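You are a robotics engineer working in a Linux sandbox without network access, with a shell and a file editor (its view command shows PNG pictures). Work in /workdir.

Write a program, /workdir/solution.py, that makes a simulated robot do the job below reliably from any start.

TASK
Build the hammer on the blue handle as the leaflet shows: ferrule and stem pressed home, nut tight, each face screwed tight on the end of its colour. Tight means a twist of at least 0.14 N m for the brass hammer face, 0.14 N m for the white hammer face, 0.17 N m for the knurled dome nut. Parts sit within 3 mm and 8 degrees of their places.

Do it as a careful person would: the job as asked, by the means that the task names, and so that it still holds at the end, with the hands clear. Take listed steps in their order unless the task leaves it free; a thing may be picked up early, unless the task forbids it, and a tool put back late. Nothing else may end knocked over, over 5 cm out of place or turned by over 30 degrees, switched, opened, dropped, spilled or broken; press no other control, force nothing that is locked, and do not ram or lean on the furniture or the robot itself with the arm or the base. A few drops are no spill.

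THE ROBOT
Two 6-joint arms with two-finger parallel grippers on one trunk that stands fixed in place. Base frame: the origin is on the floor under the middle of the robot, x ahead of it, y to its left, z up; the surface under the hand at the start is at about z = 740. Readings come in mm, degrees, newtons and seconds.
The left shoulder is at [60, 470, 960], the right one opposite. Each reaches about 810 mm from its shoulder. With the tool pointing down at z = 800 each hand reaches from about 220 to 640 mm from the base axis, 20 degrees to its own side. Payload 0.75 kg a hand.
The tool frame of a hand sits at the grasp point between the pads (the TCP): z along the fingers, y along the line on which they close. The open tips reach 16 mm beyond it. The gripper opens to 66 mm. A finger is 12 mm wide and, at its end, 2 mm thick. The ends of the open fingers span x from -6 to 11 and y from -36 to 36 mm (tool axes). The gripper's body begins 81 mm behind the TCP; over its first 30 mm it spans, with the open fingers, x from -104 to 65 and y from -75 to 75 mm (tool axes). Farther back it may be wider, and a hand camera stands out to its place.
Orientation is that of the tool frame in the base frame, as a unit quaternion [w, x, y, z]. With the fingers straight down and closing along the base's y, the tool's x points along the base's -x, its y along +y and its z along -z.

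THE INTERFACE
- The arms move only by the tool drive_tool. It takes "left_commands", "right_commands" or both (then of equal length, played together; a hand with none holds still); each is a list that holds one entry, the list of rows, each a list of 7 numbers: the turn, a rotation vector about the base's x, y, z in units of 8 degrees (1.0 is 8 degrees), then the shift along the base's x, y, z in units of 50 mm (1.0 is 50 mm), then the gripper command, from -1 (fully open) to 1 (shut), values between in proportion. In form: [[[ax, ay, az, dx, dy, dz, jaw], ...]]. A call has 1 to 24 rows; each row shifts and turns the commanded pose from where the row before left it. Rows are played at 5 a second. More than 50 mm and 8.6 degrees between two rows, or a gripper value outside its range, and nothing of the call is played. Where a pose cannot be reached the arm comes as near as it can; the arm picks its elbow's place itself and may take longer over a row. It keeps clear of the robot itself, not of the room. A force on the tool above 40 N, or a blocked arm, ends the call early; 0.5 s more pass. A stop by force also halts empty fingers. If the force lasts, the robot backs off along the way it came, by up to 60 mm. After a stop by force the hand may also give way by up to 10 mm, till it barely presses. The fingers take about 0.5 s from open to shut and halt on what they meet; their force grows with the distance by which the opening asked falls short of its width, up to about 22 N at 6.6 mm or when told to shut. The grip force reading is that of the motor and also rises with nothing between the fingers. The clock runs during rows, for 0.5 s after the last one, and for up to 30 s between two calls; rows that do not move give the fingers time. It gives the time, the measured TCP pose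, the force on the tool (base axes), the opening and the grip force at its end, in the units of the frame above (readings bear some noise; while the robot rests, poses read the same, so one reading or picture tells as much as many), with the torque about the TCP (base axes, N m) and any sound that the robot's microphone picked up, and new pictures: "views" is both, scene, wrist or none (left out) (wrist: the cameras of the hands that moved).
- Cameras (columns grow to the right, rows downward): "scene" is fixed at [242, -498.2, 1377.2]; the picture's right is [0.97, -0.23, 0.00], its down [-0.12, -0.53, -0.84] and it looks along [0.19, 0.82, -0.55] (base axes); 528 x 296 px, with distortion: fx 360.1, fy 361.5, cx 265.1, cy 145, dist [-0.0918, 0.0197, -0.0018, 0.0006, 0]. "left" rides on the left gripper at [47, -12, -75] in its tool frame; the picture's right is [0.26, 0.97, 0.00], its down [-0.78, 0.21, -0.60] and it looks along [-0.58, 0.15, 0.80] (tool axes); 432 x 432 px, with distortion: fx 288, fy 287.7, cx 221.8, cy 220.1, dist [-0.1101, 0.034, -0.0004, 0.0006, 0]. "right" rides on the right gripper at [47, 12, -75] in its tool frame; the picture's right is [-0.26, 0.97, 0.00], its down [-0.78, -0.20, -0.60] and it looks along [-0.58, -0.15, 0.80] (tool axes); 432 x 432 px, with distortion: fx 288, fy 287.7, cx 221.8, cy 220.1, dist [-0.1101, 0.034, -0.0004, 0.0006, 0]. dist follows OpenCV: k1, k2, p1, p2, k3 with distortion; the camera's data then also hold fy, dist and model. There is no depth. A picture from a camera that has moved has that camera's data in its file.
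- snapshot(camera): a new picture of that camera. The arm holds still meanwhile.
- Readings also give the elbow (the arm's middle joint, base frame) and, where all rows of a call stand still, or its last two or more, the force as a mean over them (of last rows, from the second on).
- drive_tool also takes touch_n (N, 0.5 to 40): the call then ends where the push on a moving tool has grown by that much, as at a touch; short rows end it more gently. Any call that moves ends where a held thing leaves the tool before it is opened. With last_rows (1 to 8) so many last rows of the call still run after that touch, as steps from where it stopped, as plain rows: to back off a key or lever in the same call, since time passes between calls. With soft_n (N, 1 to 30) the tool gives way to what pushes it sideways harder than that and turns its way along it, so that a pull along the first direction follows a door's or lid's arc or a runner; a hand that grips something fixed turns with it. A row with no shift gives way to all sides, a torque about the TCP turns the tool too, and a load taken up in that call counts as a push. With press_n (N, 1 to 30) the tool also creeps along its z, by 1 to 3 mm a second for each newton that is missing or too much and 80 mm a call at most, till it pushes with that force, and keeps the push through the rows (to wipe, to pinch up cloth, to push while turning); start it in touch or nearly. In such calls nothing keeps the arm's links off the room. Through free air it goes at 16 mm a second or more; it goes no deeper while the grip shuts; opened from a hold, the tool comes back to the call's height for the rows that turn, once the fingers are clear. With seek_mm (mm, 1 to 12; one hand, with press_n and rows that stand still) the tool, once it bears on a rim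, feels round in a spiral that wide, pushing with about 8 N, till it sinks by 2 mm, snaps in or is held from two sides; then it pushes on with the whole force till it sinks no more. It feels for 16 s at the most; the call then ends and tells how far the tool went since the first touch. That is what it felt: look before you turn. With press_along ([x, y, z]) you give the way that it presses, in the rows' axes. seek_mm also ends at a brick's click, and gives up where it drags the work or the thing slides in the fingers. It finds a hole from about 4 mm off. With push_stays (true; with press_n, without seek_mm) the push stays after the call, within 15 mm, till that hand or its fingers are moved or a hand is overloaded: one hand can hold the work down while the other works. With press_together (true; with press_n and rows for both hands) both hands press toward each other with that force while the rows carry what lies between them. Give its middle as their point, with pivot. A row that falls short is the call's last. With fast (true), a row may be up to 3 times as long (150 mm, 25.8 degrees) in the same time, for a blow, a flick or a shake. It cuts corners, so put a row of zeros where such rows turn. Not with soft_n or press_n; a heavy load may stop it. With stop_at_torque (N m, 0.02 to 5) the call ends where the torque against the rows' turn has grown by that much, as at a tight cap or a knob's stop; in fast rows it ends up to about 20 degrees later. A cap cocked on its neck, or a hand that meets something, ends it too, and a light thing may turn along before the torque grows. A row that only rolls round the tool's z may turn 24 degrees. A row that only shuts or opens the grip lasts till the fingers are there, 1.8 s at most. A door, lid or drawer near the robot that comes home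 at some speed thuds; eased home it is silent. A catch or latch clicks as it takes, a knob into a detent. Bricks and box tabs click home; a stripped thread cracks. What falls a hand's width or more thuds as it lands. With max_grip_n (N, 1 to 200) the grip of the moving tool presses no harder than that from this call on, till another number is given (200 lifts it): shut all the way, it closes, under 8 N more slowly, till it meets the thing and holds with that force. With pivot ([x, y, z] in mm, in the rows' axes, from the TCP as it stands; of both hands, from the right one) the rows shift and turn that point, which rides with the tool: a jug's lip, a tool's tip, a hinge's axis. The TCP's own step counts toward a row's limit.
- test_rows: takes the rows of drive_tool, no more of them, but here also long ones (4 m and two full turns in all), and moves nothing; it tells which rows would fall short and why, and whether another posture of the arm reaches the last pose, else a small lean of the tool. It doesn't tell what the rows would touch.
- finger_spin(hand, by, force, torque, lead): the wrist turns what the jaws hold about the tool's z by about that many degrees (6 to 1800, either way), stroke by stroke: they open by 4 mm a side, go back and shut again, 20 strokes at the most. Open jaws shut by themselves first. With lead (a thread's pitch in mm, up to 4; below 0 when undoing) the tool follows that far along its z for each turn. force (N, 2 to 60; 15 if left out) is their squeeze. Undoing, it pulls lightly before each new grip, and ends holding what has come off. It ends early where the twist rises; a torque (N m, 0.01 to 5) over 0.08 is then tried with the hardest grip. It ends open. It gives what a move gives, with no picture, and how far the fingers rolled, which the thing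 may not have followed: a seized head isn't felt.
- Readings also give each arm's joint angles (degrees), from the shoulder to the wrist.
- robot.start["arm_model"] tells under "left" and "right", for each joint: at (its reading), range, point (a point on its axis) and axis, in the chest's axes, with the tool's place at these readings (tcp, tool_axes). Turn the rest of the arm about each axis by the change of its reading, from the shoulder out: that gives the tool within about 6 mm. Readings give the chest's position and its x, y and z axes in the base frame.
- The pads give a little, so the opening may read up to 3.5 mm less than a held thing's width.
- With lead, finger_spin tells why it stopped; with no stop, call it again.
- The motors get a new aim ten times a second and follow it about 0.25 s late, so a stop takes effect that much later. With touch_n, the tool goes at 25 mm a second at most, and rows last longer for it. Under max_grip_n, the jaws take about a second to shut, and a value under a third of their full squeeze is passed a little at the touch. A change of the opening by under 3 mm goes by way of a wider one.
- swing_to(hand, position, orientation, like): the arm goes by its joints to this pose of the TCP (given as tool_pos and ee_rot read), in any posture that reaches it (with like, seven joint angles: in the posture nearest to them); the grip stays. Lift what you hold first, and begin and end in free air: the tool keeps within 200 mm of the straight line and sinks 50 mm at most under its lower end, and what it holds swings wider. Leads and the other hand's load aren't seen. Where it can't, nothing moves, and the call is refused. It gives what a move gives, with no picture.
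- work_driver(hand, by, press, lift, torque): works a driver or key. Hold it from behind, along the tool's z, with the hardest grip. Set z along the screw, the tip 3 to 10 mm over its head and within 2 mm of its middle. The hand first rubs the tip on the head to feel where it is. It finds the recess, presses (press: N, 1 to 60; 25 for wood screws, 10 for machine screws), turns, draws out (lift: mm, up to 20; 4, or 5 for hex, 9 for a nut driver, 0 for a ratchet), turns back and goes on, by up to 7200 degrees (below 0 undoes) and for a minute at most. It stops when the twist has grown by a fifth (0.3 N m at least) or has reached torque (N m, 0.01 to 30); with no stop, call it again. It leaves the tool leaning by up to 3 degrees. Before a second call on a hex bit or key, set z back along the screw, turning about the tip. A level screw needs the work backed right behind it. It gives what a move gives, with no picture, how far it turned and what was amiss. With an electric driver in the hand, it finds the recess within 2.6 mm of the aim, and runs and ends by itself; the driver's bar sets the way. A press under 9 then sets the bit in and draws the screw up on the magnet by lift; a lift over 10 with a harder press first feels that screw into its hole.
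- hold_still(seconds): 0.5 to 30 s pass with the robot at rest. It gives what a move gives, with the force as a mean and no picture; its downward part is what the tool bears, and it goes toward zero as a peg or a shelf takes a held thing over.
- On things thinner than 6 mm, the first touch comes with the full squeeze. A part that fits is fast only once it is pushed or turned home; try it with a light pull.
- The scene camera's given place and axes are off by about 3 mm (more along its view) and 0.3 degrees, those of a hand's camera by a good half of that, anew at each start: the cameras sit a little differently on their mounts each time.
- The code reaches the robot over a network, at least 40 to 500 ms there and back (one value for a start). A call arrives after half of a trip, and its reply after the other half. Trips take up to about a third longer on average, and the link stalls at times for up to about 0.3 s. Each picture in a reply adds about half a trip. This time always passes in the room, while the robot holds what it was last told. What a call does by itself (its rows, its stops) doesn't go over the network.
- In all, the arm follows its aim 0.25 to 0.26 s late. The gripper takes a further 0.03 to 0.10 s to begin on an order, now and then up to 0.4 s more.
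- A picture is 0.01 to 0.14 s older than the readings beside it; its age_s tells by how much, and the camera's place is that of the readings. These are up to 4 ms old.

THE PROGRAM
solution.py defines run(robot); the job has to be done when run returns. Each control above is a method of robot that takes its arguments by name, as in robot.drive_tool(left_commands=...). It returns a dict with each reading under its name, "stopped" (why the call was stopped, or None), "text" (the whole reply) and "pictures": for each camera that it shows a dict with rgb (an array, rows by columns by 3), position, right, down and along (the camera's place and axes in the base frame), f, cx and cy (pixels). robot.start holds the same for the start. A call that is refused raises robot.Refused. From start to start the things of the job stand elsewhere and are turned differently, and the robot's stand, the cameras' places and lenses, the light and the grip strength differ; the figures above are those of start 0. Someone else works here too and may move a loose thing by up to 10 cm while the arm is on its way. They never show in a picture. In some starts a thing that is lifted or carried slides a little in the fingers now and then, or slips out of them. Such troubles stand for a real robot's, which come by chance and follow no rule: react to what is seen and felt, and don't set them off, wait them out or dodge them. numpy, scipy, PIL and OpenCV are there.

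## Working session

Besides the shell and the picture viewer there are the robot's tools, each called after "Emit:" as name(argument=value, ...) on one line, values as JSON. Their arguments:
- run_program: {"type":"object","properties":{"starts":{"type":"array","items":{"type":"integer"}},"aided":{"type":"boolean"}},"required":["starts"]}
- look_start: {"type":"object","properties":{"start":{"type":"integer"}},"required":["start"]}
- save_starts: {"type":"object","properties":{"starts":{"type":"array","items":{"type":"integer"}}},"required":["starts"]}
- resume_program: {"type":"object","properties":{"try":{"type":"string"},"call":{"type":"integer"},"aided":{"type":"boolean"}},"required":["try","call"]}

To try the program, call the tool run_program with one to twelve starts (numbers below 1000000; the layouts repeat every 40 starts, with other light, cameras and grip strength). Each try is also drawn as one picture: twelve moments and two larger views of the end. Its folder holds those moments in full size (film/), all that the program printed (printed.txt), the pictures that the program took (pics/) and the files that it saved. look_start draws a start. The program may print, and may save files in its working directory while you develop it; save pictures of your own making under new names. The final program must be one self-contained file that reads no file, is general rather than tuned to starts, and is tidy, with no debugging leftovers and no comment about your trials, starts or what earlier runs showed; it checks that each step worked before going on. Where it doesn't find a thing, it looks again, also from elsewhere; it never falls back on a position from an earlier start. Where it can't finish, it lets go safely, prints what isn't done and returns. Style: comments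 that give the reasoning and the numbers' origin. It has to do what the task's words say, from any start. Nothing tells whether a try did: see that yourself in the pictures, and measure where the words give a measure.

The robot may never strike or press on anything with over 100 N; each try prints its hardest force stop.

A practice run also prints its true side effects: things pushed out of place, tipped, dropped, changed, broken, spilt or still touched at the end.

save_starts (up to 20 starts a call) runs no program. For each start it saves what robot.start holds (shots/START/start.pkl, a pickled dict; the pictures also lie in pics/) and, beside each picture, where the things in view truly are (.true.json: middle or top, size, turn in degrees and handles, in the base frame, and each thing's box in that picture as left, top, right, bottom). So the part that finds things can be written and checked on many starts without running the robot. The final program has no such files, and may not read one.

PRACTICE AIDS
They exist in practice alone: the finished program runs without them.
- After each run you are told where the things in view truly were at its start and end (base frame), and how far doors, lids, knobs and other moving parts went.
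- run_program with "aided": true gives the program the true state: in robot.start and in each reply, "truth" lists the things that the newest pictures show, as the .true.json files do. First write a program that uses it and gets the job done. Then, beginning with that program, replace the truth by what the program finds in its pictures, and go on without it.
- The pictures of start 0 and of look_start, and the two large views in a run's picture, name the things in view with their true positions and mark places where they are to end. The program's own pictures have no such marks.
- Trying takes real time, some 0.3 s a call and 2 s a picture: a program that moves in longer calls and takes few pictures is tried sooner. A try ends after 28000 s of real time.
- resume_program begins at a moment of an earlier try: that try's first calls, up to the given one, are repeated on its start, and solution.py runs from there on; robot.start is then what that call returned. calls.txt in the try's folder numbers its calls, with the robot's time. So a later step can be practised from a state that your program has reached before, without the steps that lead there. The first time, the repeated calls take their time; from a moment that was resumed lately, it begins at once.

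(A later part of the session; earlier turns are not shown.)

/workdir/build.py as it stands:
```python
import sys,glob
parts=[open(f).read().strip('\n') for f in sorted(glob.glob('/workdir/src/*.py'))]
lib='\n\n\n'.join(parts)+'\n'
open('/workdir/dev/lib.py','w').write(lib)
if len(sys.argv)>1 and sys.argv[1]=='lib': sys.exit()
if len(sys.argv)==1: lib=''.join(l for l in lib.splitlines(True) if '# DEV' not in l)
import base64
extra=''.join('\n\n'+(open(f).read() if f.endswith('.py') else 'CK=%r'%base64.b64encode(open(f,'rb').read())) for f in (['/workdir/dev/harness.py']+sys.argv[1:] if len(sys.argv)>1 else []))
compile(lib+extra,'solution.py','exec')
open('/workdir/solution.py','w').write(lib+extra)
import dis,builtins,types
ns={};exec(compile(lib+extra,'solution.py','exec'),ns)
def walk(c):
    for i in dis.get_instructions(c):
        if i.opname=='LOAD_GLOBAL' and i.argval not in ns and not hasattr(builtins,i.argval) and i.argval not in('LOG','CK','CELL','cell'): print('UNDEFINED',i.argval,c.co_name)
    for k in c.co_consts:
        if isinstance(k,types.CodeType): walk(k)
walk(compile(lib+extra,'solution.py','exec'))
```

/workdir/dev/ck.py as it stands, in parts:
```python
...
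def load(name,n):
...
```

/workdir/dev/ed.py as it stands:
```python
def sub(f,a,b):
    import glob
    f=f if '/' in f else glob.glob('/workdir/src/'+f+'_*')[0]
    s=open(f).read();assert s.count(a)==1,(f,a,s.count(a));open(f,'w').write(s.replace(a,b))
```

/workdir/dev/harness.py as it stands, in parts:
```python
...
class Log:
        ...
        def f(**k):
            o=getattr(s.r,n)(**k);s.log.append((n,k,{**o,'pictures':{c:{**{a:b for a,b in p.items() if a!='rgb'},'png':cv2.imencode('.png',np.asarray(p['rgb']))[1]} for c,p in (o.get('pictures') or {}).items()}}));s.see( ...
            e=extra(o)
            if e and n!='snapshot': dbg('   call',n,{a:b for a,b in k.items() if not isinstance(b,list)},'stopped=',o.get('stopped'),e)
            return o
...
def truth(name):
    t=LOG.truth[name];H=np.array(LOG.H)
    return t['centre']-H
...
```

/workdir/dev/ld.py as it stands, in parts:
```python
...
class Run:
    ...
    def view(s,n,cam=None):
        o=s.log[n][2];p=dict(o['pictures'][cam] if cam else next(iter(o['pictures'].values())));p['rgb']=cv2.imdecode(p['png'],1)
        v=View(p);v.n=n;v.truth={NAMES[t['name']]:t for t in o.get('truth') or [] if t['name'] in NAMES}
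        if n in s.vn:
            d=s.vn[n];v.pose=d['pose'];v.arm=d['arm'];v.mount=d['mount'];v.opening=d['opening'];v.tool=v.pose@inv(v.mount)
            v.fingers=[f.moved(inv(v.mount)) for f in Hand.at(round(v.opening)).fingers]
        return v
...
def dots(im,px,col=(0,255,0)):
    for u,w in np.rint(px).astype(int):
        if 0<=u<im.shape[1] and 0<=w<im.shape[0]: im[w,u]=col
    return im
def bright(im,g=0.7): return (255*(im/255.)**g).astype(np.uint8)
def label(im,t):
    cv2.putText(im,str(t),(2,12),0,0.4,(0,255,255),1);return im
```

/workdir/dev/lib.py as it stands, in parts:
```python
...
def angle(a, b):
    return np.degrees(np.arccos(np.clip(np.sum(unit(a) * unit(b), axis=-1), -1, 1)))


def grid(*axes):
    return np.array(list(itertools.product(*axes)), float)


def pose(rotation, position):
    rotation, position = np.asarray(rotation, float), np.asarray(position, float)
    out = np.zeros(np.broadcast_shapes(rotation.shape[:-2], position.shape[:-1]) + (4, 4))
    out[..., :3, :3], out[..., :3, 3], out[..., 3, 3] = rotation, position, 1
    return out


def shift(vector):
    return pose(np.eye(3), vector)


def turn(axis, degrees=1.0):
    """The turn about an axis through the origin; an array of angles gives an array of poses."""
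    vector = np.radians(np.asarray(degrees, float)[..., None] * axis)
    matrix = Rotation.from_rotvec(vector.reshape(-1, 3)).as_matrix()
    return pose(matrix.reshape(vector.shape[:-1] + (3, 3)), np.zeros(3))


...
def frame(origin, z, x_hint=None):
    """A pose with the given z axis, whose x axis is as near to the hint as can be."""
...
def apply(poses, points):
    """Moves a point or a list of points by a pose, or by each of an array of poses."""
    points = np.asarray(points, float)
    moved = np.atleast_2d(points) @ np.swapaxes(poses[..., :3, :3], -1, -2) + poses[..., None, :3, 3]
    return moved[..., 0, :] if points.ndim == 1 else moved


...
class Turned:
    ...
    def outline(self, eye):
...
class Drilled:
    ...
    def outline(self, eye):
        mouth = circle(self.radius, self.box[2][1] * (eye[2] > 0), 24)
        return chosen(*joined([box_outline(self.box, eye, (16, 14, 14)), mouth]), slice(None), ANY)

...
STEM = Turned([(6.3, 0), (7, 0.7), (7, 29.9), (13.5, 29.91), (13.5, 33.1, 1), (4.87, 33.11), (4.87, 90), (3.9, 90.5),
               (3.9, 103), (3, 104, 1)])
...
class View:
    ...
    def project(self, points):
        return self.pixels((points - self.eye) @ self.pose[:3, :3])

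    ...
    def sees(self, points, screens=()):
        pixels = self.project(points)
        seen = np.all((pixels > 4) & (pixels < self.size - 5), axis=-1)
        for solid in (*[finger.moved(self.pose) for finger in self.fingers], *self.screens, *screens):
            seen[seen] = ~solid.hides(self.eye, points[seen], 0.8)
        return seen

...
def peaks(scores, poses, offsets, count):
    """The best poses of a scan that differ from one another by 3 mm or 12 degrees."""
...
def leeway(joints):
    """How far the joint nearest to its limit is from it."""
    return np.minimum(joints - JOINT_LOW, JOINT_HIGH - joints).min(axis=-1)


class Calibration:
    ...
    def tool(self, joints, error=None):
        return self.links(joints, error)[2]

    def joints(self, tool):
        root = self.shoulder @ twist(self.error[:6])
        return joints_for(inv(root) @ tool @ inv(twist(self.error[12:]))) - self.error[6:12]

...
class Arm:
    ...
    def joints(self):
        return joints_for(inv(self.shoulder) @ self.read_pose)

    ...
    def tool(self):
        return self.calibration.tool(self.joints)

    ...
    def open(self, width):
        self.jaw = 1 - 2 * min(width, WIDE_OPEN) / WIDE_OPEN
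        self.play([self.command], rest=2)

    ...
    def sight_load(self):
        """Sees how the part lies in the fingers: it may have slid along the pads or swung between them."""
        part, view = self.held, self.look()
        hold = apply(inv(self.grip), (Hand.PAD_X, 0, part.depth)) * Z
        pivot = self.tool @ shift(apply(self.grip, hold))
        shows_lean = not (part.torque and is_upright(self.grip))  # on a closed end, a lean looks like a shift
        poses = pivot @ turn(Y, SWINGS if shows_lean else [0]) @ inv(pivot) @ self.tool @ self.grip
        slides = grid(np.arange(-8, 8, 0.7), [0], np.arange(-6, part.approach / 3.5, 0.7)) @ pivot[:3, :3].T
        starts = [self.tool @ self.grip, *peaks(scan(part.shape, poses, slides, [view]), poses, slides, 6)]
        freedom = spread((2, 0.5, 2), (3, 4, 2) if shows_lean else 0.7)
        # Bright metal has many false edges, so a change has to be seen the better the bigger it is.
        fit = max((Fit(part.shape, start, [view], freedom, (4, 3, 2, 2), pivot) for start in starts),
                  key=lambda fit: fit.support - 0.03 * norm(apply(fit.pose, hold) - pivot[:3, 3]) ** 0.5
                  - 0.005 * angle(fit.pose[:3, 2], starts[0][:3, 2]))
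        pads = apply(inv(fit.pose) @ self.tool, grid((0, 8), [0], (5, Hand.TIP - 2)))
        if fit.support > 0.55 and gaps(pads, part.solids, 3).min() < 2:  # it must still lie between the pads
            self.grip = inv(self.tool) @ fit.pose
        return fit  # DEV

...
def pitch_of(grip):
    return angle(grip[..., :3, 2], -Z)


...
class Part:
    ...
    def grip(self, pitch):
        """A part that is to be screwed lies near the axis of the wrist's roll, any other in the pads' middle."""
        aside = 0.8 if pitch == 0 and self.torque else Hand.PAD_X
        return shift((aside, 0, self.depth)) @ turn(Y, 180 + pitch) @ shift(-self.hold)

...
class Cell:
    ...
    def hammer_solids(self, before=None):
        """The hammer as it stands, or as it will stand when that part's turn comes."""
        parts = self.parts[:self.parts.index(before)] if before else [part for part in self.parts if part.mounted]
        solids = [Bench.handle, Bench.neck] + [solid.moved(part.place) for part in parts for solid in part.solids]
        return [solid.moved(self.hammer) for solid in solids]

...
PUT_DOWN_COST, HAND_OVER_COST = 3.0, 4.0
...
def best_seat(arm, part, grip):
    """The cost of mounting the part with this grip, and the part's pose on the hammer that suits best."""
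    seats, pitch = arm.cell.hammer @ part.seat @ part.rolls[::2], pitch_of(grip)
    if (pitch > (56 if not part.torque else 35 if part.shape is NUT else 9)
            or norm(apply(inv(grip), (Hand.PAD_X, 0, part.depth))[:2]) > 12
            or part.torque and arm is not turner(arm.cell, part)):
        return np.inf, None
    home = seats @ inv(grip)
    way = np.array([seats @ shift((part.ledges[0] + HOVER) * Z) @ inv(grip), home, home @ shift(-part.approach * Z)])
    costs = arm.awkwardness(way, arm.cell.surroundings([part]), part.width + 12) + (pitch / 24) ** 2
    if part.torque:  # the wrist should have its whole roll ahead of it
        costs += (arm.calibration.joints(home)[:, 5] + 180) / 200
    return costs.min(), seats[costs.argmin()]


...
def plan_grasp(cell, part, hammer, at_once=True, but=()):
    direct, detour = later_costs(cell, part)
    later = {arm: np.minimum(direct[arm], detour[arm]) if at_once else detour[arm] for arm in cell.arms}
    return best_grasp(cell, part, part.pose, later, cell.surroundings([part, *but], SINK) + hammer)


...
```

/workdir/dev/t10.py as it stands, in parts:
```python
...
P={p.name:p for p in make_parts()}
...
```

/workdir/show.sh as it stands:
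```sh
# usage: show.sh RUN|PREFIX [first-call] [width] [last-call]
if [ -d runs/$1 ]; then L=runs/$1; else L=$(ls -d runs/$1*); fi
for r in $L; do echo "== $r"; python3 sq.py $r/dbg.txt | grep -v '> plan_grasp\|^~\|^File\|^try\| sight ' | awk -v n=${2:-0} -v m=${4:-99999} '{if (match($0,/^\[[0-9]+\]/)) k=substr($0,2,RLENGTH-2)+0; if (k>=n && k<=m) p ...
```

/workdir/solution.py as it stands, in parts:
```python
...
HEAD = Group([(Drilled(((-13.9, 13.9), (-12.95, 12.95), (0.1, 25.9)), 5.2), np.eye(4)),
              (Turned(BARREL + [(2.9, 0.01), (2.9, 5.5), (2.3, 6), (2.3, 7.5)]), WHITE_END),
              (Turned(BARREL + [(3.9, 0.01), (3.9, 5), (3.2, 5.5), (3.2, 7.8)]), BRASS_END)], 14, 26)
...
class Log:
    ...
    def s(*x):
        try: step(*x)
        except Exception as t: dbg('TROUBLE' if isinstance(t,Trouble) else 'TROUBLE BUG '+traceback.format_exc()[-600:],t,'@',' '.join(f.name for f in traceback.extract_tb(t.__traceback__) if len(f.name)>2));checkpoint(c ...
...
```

```bash
cd /workdir && bash show.sh 057_start90 102 190 161 | head -40; cat dev/ld.py | head -60; cat dev/t12.py; cat dev/ck.py; cat dev/fake.py
```

```text
== runs/057_start90
[102] hammer l 304 0.52 [-0.03 -0.07 -0.15] [-0.78 0.51 204.5] TRUTH head [42 -135 21] t
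[102] gap stem 0.0 sup 0.62 ang 71 stem [-1 0 175] tilt 0 yaw 0.0
[102] DONE stem
[102] checkpoint 102
[102] > locate sleeve t 275
[102] < plan_grasp 0.8 left pitch 0 open 41
[105] seen sleeve 114 0.69 [0 -0.3 -0.4]
[105] > take left sleeve t 282
[110] TROUBLE the left hand shut to 0 mm on the sleeve @ slide_on fetch pick take
[110] checkpoint 110
[112] > locate sleeve t 296
[130] match NEAR sleeve 0.03 [91 125 13] 2 e 59.1 t 92/0
[130] match sleeve 0.90 [34 110 18] 3 e 0.8 t 0/0
[130] < plan_grasp 0.5 left pitch 0 open 41
[135] seen sleeve 115 0.84 [-0.2 -0.1 -0.3]
[135] > take left sleeve t 366
[142] inhand left at [3.4 0.21 9.2] pitch 0.3 w 16.4 81 0.85 centre [33.3 110.8 61.8] tilt 0.3 TRUTH sleeve [33 110 61] tilt 0 yaw -89.0
[142] > bring left t 378
[144] inhand left at [3.4 0.19 9.2] pitch 0.4 w 16.4 81 0.84 centre [-4.0 -0.94 265.4] tilt 0.6 TRUTH sleeve [-4 -1 265] tilt 1 yaw -90.0
[145] hammer l 319 0.65 [0.06 0.18 -0.05] [-0.71 0.26 203.5] TRUTH head [42 -135 21] t
[149] > pass_ledge left t 390
[151] > pass_ledge left t 393
[154] > press_home left t 401
[161] hammer l 359 0.64 [-0.05 0.03 0.01] [0.07 0.28 204.0] TRUTH head [42 -135 21] t
[161] gap sleeve 0.8 sup 0.83 ang 83 sleeve [0 0 174] tilt 0 yaw -89.0
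[161] DONE sleeve
[161] checkpoint 161
[161] < plan_grasp 4.0 right pitch 30 open 46
[161] < plan_grasp 4.0 right pitch 30 open 46
[161] > locate head t 416
[161] < plan_grasp 4.0 right pitch 30 open 46
import sys; sys.path.insert(0,'/workdir/dev')
from lib import *
import pickle,glob
from mont import mont
np.set_printoptions(precision=2,suppress=True,linewidth=220)
NAMES={'hammer ferrule':'ferrule','steel hammer stem':'stem','copper neck sleeve':'sleeve','black hammer head':'head','knurled dome nut':'nut','brass hammer face':'brass face','white hammer face':'white face','drilled hammer handle':'handle','steel holding block':'block'}
class Run:
    def __init__(s,name):
        s.name=name;s.log,s.notes=pickle.load(open(f'/workdir/runs/{name}/log.pkl','rb'))
        s.vn={}
        for n in s.notes:
            if n['kind']=='view': s.vn[n['of']]={**s.vn.get(n['of'],{}),**n}
    def view(s,n,cam=None):
        o=s.log[n][2];p=dict(o['pictures'][cam] if cam else next(iter(o['pictures'].values())));p['rgb']=cv2.imdecode(p['png'],1)
        v=View(p);v.n=n;v.truth={NAMES[t['name']]:t for t in o.get('truth') or [] if t['name'] in NAMES}
        if n in s.vn:
            d=s.vn[n];v.pose=d['pose'];v.arm=d['arm'];v.mount=d['mount'];v.opening=d['opening'];v.tool=v.pose@inv(v.mount)
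            v.fingers=[f.moved(inv(v.mount)) for f in Hand.at(round(v.opening)).fingers]
        return v
def virtual(v,centre,half,size=300,up=Z):
    """upright virtual close-up; returns image and projector"""
    F=frame(v.eye,centre-v.eye,np.cross(centre-v.eye,up)+1e-6);d=norm(centre-v.eye)
    g=(np.arange(size)+.5)/size*2*half-half;xx,yy=np.meshgrid(g,g)
    px=v.project(apply(F,np.stack([xx,yy,0*xx+d],-1).reshape(-1,3))).reshape(size,size,2).astype(np.float32)
    im=cv2.remap(v.rgb,px[...,0],px[...,1],cv2.INTER_CUBIC)[...,::-1].copy()
    def pr(P):
        c=apply(inv(F),P);return (c[...,:2]/c[...,2:]*d+half)/(2*half)*size-.5
    return im,pr
def dots(im,px,col=(0,255,0)):
    for u,w in np.rint(px).astype(int):
        if 0<=u<im.shape[1] and 0<=w<im.shape[0]: im[w,u]=col
    return im
def bright(im,g=0.7): return (255*(im/255.)**g).astype(np.uint8)
def label(im,t):
    cv2.putText(im,str(t),(2,12),0,0.4,(0,255,255),1);return im
import sys,time;sys.path.insert(0,'/workdir/dev')
from dev.fake import *
import lib
out=[]
def pick(cell,part,at_once=True):
    g=plan_grasp(cell,part,cell.hammer_solids(),at_once)
    if g.arm is None: raise Trouble('no grasp')
    g.arm.held,g.arm.grip=part,g.grip;out.append(f'{g.arm.name[0]}{pitch_of(g.grip):.0f}({g.cost:.0f})');return g.arm
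def put_down(arm):
    p=arm.held;p.pose=place_for(arm);arm.held=None;out.append('down%s'%p.pose[:2,3].round().astype(int))
def hand_over(giver):
    p=giver.held;giver.held=None;giver.other.held=p;giver.other.grip=p.take_overs[len(p.take_overs)//2];out.append('over')
lib.pick,lib.put_down,lib.hand_over=pick,put_down,hand_over
for s in map(int,sys.argv[1:]):
    c=fake(s);setposes(c,s);out.clear();t=time.time()
    for p in c.parts[1:]:
        n=len(out)
        try: lay_ready(c,p)
        except Trouble as e: out.append('TROUBLE '+str(e))
        if len(out)>n: out.insert(n,'ready-'+p.name.split()[0]+':')
    for p in c.parts:
        n=len(out)
        try: a=fetch(c,p)
        except Trouble as e: out.append('TROUBLE '+str(e))
        if len(out)>n+1: out.insert(n,p.name.split()[0]+':')
        elif '(' in out[-1] and int(out[-1].split('(')[1][:-1])<8: out.pop()
        else: out.insert(n,p.name.split()[0]+':')
        for a in c.arms: a.held=None
        p.mounted=True
    print(s,' '.join(out),'%.0fs'%(time.time()-t),flush=True)
from ld import *
from types import SimpleNamespace as NS
def load(name,n):
    r=Run(name);d=pickle.load(open(f'/workdir/runs/{name}/ck{n}.pkl','rb'));reply={}
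    for _,_,o in r.log[:n+1]: reply.update(o)
    cell=object.__new__(Cell);cell.__dict__.update(d['cell'],robot=None,reply=reply,parts=make_parts(),arms=[],sounds=d["sounds"],lids=[Solid(c) for c in d["lids"]],views=[],commands_known=False,random=np.random.default_rng(0))
    cell.handle,cell.flats=make_holds();cell.run=r;cell.truth={k:dict(t,c=t['centre']-d['H']) for k,t in d['truth'].items()}
    for p,P in zip(cell.parts,d['parts']): p.pose,p.mounted=P[:2];p.__dict__.update(*P[2:])
    for s in d['arms']:
        a=object.__new__(Arm);a.__dict__.update(s);a.cell=cell;a.calibration=object.__new__(Calibration);a.calibration.__dict__.update(s['cal']);a.views=deque(maxlen=12);a.held={**{p.name:p for p in cell.parts},'handle':cell.handle,'flats':cell.flats}.get(s['held']);cell.arms.append(a)
    return cell
from dev.ld import *
import json,types
def fake(start):
    r=types.SimpleNamespace(start=pickle.load(open(f'/workdir/shots/{start}/start.pkl','rb')))
    c=Cell(r);c.parts=make_parts();return c
def grip_of(part,phi,cx=3,k=0):
    h,d=part.holds[k];return shift([cx,0,d])@turn(Y,180+np.asarray(phi))@shift(-h*Z)
SEATS=[141.5,123.6,156.7,190.7,216.7]
def truths(start):
    out={}
    for f in sorted(glob.glob(f'/workdir/shots/{start}/pics/*.true.json')):
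        d=json.load(open(f))
        for t in (d if isinstance(d,list) else d.get('things',d.get('truth'))):
            out[NAMES.get(t['name'],t['name'])]=t
    H=np.array(out['handle']['centre'])*[1,1,0]+[0,0,754]
    for t in out.values(): t['c']=t['centre']-H
    return out
def setposes(c,s):
    t=truths(s)
    for p in c.parts:
        d=t[p.name];C=d['c'];tilt=d['tilt'] if p.name!='head' else 0
        out=np.array([-1.,0,0]) if C[0]<-135 and abs(C[1])<230 else np.array([0,np.sign(C[1]),0])
        if C[0]>115: out=-X
        ax=np.cross(Z,out)
        if p.name=='sleeve' and tilt>60: ax=out
        p.pose=shift(C)@turn(ax,tilt)@turn(X,180*(p.name=='white face'))@shift(-Z*p.shape.length/2);p.t=tilt
    c.leaflet=Leaflet.stood(150)
    if 'hammer leaflet' in t:
        l=t['hammer leaflet'];c.leaflet=shift(Y*l['c'][1])@Leaflet.stood(l['c'][0]-96.5,l['yaw']+90)
```

```bash
cd /workdir && python3 build.py lib && (python3 dev/t12.py 1 14 15 16 17 20 23 25 26 27 31 33 35 28 > /tmp/before.txt 2>&1 &) ; sleep 2; python3 - <<'E'
import sys; sys.path.insert(0,'dev')
from ed import sub
sub('i',"""    if part.torque:  # the wrist should have its whole roll ahead of it
""","""    # A grip turns out up to 3 degrees off its plan, which at the very end of the arm's reach calls for a new one.
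    swung = way @ shift(part.depth * Z) @ turn(Y, [[[-3]], [[3]]]) @ shift(-part.depth * Z)
    costs += PUT_DOWN_COST * (leeway(arm.calibration.joints(swung)) < 0).any(axis=(0, 1))
    if part.torque:  # the wrist should have its whole roll ahead of it
""")
sub('e',"""        starts = [self.tool @ self.grip, *peaks(""","""        if part.shape is STEM:  # the pads can slide all the way up its shank
            along = frame(0 * Z, (self.tool @ self.grip)[:3, 2], pivot[:3, 1])
            slides = np.r_[slides, apply(along, grid([0], np.arange(-3, 3, 0.7), np.arange(hold[2] - STEM.length, 0, 0.7)))]
        starts = [self.tool @ self.grip, *peaks(""")
E
python3 build.py lib; python3 dev/t12.py 1 14 15 16 17 20 23 25 26 27 31 33 35 28 > /tmp/after.txt 2>&1; cat /tmp/before.txt; echo; cat /tmp/after.txt
```

```text
1 head: r20(5) down[-105   -2] l20(2) nut: r10(5) down[ -51 -110] l20(2) white: r180(5) over 3s
14 head: r10(5) down[ -51 -128] l30(3) brass: l20(4) down[ -69 -110] r0(1) white: r180(5) over 3s
15 head: r20(6) down[-105  -56] l20(2) brass: r90(8) over down[-105  -56] r0(1) white: r180(5) over 3s
16 head: r10(5) down[-105  -92] l20(2) nut: r180(8) over down[-33 142] l20(2) brass: l20(4) down[ -69 -110] r0(1) white: r10(5) down[-105  -38] l0(1) 4s
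17 head: r20(5) down[-105 -146] l20(2) white: r180(5) over 2s
20 head: r10(5) down[-105  -56] l20(2) nut: r20(5) down[-87 -56] l20(2) white: r150(6) over 3s
23 head: r20(5) down[-105  -74] l30(2) nut: r20(5) down[-87 -74] l20(2) white: r150(5) over 3s
25 ferrule: l180(8) over down[ -51 -110] l20(2) sleeve: r0(4) down[ -51 -110] l20(2) head: r20(5) down[-105   16] l20(2) nut: l180(8) over down[ -51 -128] l20(2) white: r180(5) over 4s
26 head: r10(5) down[ -69 -128] l30(2) brass: r33(16) down[ -15 -200] r0(1) white: l180(8) over down[-105  -56] l0(1) 5s
27 head: r20(6) down[ -87 -110] l30(2) nut: r20(5) down[-87 -74] l20(2) brass: r165(8) over down[-105  -56] r0(1) white: r90(5) over 4s
31 head: r10(5) down[ -87 -146] l30(3) brass: l20(4) down[ -69 -110] r0(1) white: r180(5) over 3s
33 head: r20(5) down[ -69 -146] l30(3) white: r135(5) over 3s
35 head: r20(6) down[ -69 -128] l30(2) brass: l20(4) down[ -69 -110] r0(1) white: r180(5) over 3s
28 ferrule: r150(7) over head: r30(5) down[ -69 -128] l10(1) white: r180(5) over 2s

1 head: r20(5) down[-105   -2] l30(2) nut: r10(5) down[ -51 -110] l20(2) white: r180(5) over 3s
14 head: r10(5) down[ -51 -128] l30(3) brass: l20(4) down[ -69 -110] r0(1) white: r180(5) over 3s
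15 head: r20(6) down[-105  -74] l30(2) brass: r90(8) over down[-105  -56] r0(1) white: r180(5) over 3s
16 head: r10(5) down[ -87 -128] l30(2) nut: r180(8) over down[-33 142] l20(2) brass: l20(4) down[ -69 -110] r0(1) white: r10(5) down[-105  -38] l0(1) 5s
17 head: r20(5) down[-105 -146] l30(3) white: r180(5) over 2s
20 head: r10(5) down[-105  -74] l30(2) nut: r20(5) down[-87 -56] l20(2) white: r150(6) over 3s
23 head: r20(5) down[-105  -74] l30(2) nut: r20(5) down[-87 -74] l20(2) white: r150(5) over 3s
25 ferrule: l180(8) over down[ -51 -110] l20(2) sleeve: r0(4) down[ -51 -110] l20(2) head: r20(6) down[-105   16] l30(2) nut: l180(8) over down[ -51 -128] l20(2) white: r180(5) over 5s
26 head: r10(5) down[ -69 -128] l30(2) brass: r33(16) down[ -15 -200] r0(1) white: l180(8) over down[-105  -56] l0(1) 5s
27 head: r20(6) down[ -87 -110] l30(2) nut: r20(5) down[-87 -74] l20(2) brass: r165(8) over down[-105  -56] r0(1) white: r90(5) over 4s
31 head: r10(5) down[ -87 -146] l30(3) brass: l20(4) down[ -69 -110] r0(1) white: r180(5) over 3s
33 head: r20(5) down[ -69 -146] l30(3) white: r135(5) over 3s
35 head: r20(6) down[ -69 -128] l30(2) brass: l20(4) down[ -69 -110] r0(1) white: r180(5) over 3s
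28 ferrule: r150(7) over head: r30(5) down[ -69 -128] l10(1) white: r180(5) over 2s
```

```bash
cd /workdir && cat > dev/t19.py <<'E'
import sys;sys.path.insert(0,'/workdir/dev')
from ck import *
import time
c=load('057_start105',143);p=c.parts[1];a=c.arms[0]
for pt in (0,5,7,8,9,10,12,15,17,20,30): print(pt,'%.1f %.1f'%(best_seat(a,p,p.grip(pt))[0],best_seat(a,p,p.grip(-pt))[0]),end=' | ')
g=plan_grasp(c,p,c.hammer_solids());print('\n',g.cost,pitch_of(g.grip))
c=load('057_start95',279);r=c.run;ims=[]
loads=[n for n in r.notes if n['kind']=='load' and n['name']=='stem']
for l in loads:
    v=r.view(l['n']+1);a=next(a for a in c.arms if a.name==v.arm);reply={}
    for _,_,o in r.log[:l['n']+2]: reply.update(o)
    c.reply=reply;a.held,a.grip=c.parts[1],l['grip'];v.pose=a.tool@a.mount;a.look=lambda:v
    t=time.time();f=a.sight_load();T=v.truth.get('stem')
    print(l['n']+1,f.count,round(f.support,2),apply(f.pose,52*Z),angle(f.pose[:3,2],Z).round(1),T and (T['centre']-np.array([485,55,754]),T['tilt']),'%.1fs'%(time.time()-t))
    im=bright(v.rgb[...,::-1].copy());P=STEM.outline(apply(inv(f.pose),v.eye))[0];P=apply(f.pose,P);im=cv2.resize(im,None,fx=2,fy=2);dots(im,v.project(P[v.sees(P)])*2+.5);ims.append(label(im[100:800,150:750].copy(),l['n']+1))
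cv2.imwrite('v/a.png',np.hstack(ims[:3]))
E
rm -f v/*; python3 dev/t19.py
```

```text
0 inf inf | 5 inf inf | 7 inf inf | 8 inf inf | 9 inf inf | 10 inf 3.7 | 12 3.6 0.7 | 15 0.5 0.5 | 17 0.6 0.6 | 20 0.8 0.8 | 30 1.6 1.7 | 
 1.1733737805610016 20.00000000031485
102 154 0.76 [ 2.5  84.09 51.24] 1.3 (array([ 2., 85., 53.]), 1) 0.3s
104 179 0.63 [ -0.77   7.35 174.07] 1.9 (array([ -2.,   9., 182.]), 8) 0.3s
170 75 0.68 [-18.16 112.13  54.45] 88.4 (array([-20., 125.,  56.]), 98) 0.3s
173 75 0.7 [  0.38   0.28 222.65] 1.3 (array([  2.,   1., 230.]), 7) 0.3s
230 121 0.82 [ -44.33 -120.23   51.95] 97.6 (array([ -44., -120.,   51.]), 97) 0.3s
232 122 0.85 [-44.29 -73.02 140.67] 42.1 (array([-44., -72., 140.]), 42) 0.3s
246 104 0.64 [-44.93 -71.49 141.69] 42.1 (array([-44., -71., 140.]), 43) 0.3s
248 102 0.69 [-32.28 177.79 101.38] 1.8 (array([-33., 178., 101.]), 6) 0.2s
261 121 0.81 [-32.36 175.39  97.76] 0.1 (array([-32., 175.,  97.]), 0) 0.3s
263 122 0.77 [ -1.3   -0.04 222.88] 0.8 (array([ -1.,   0., 222.]), 1) 0.3s
```

View /workdir/v/a.png

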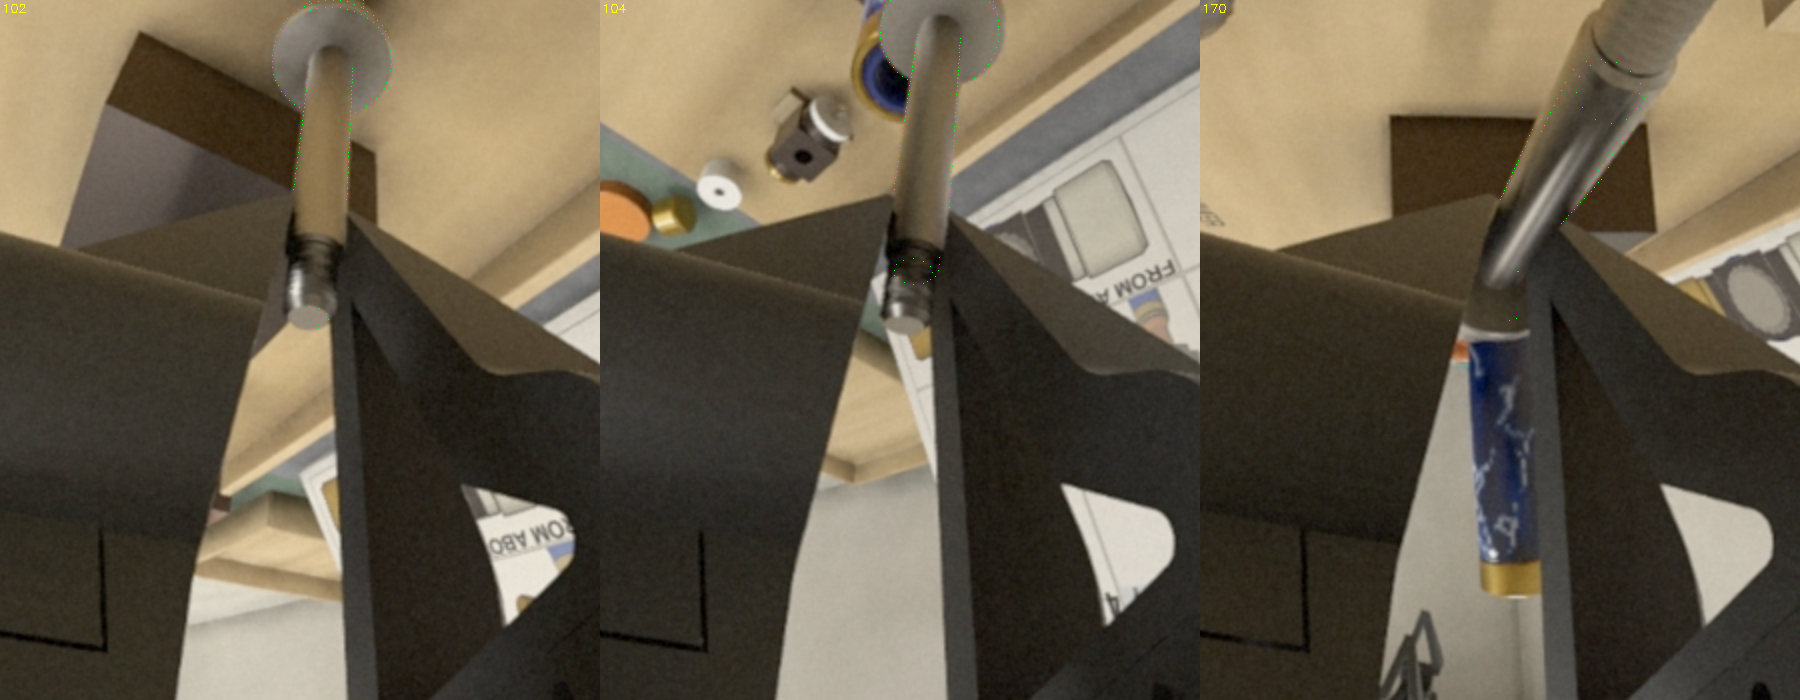

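```bash
cd /workdir && cat > dev/t20.py <<'E'
import sys;sys.path.insert(0,'/workdir/dev')
from ck import *
import os
rows=[]
for d in sorted(glob.glob('runs/05[1-57]_*')):
    name=d[5:];cks=sorted(int(f.split('ck')[-1][:-4]) for f in glob.glob(d+'/ck*.pkl'))
    try: c=load(name,cks[min(2,len(cks)-1)])
    except Exception as e: continue
    r=c.run;H=pickle.load(open(f'{d}/ck{cks[0]}.pkl','rb'))['H']
    for l in [n for n in r.notes if n['kind']=='load' and n['name']=='stem'][:8]:
        v=r.view(l['n']+1);a=next(a for a in c.arms if a.name==v.arm);reply={}
        for _,_,o in r.log[:l['n']+2]: reply.update(o)
        c.reply=reply;a.held,a.grip=c.parts[1],l['grip'];v.pose=a.tool@a.mount;a.look=lambda:v
        f=a.sight_load();T=v.truth.get('stem')
        if T: rows.append((np.degrees(np.arctan2(-l['grip'][0,2],-l['grip'][2,2])),f.count,f.support,norm(apply(a.tool@a.grip,52*Z)-(T['centre']-H)),name,l['n']+1))
for p in sorted({round(r[0]/10)*10 for r in rows}):
    R=[r for r in rows if round(r[0]/10)*10==p];w=max(R,key=lambda r:r[3])
    print(p,len(R),'count %d sup %.2f/%.2f err %.1f max %.1f'%(np.median([r[1] for r in R]),np.median([r[2] for r in R]),min(r[2] for r in R),np.median([r[3] for r in R]),w[3]),w[4:])
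E
python3 dev/t20.py
```

```text
-50 1 count 75 sup 0.68/0.68 err 13.0 max 13.0 ('057_start95', 170)
-40 1 count 75 sup 0.70/0.70 err 7.3 max 7.3 ('057_start95', 173)
-30 2 count 134 sup 0.84/0.82 err 1.6 max 2.0 ('054_start5', 125)
-20 8 count 132 sup 0.84/0.76 err 1.2 max 2.0 ('054_start71', 112)
-10 26 count 117 sup 0.75/0.63 err 1.4 max 2.7 ('057_start96', 92)
0 36 count 121 sup 0.74/0.53 err 1.2 max 2.3 ('055_start37', 81)
10 22 count 132 sup 0.80/0.51 err 1.3 max 1.8 ('051_start22', 91)
20 26 count 130 sup 0.77/0.30 err 1.4 max 8.2 ('057_start95', 104)
40 2 count 113 sup 0.85/0.84 err 1.0 max 1.2 ('053_start32', 128)
90 2 count 128 sup 0.84/0.83 err 2.3 max 2.4 ('051_start18', 211)
100 1 count 122 sup 0.85/0.85 err 1.8 max 1.8 ('057_start95', 232)
110 1 count 121 sup 0.82/0.82 err 1.4 max 1.4 ('057_start95', 230)
```

```bash
cd /workdir && python3 - <<'E'
import sys; sys.path.insert(0,'dev')
from ed import sub
sub('f',"""        if shape not in (HEAD, STEM):
""","""        if shape is STEM:  # where it points at the camera, neither its flange nor its tip shows how far it has slid
            ways = [(grip, cost) for grip, cost in ways if angle(grip[:3, 2], X) > 55]
        elif shape is not HEAD:
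""")
E
python3 build.py lib; python3 dev/t12.py $(seq 0 39) 2>&1 | grep -i "stem\|trouble"; python3 build.py; python3 -m pyflakes solution.py 2>&1 | head; awk 'length>130' solution.py | wc -l; wc solution.py; grep -n -i "start [0-9]\|run [0-9]\|trial\|debug" solution.py
```

```text
python3.13: No module named pyflakes
0
  2292  14936 118699 solution.py
1330:    cell, random, trial = arm.cell, arm.cell.random, copy(arm.views[-1])
1333:    trial.fingers, trial.screens = arm.fingers_in_view(WIDE_OPEN), cell.screens()
1336:        trial.pose = arm.calibration.tool(posture) @ arm.mount
1337:        return worth(trial) / (3000 + sweep(posture, arm.joints))
```

```bash
cd /workdir && sed -i 's/\btrial\b/probe/g' src/h_finding.py && python3 build.py && cp solution.py dev/final_v2.py && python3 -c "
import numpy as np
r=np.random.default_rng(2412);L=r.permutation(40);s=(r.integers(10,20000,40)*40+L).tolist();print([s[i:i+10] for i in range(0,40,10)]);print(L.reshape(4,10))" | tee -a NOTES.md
```

```text
[[696390, 383091, 525833, 393111, 589237, 23179, 410040, 661638, 474648, 712646], [619163, 81687, 21987, 376309, 336650, 745555, 387780, 189106, 479612, 330013], [153329, 664457, 146375, 392802, 666441, 316792, 418983, 150261, 262476, 498348], [389704, 677565, 280714, 568858, 299054, 587199, 594856, 546244, 118465, 393462]]
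[[30 11 33 31 37 19  0 38  8  6]
 [ 3  7 27 29 10 35 20 26 12 13]
 [ 9 17 15  2  1 32 23 21 36 28]
 [24  5 34 18 14 39 16  4 25 22]]
```

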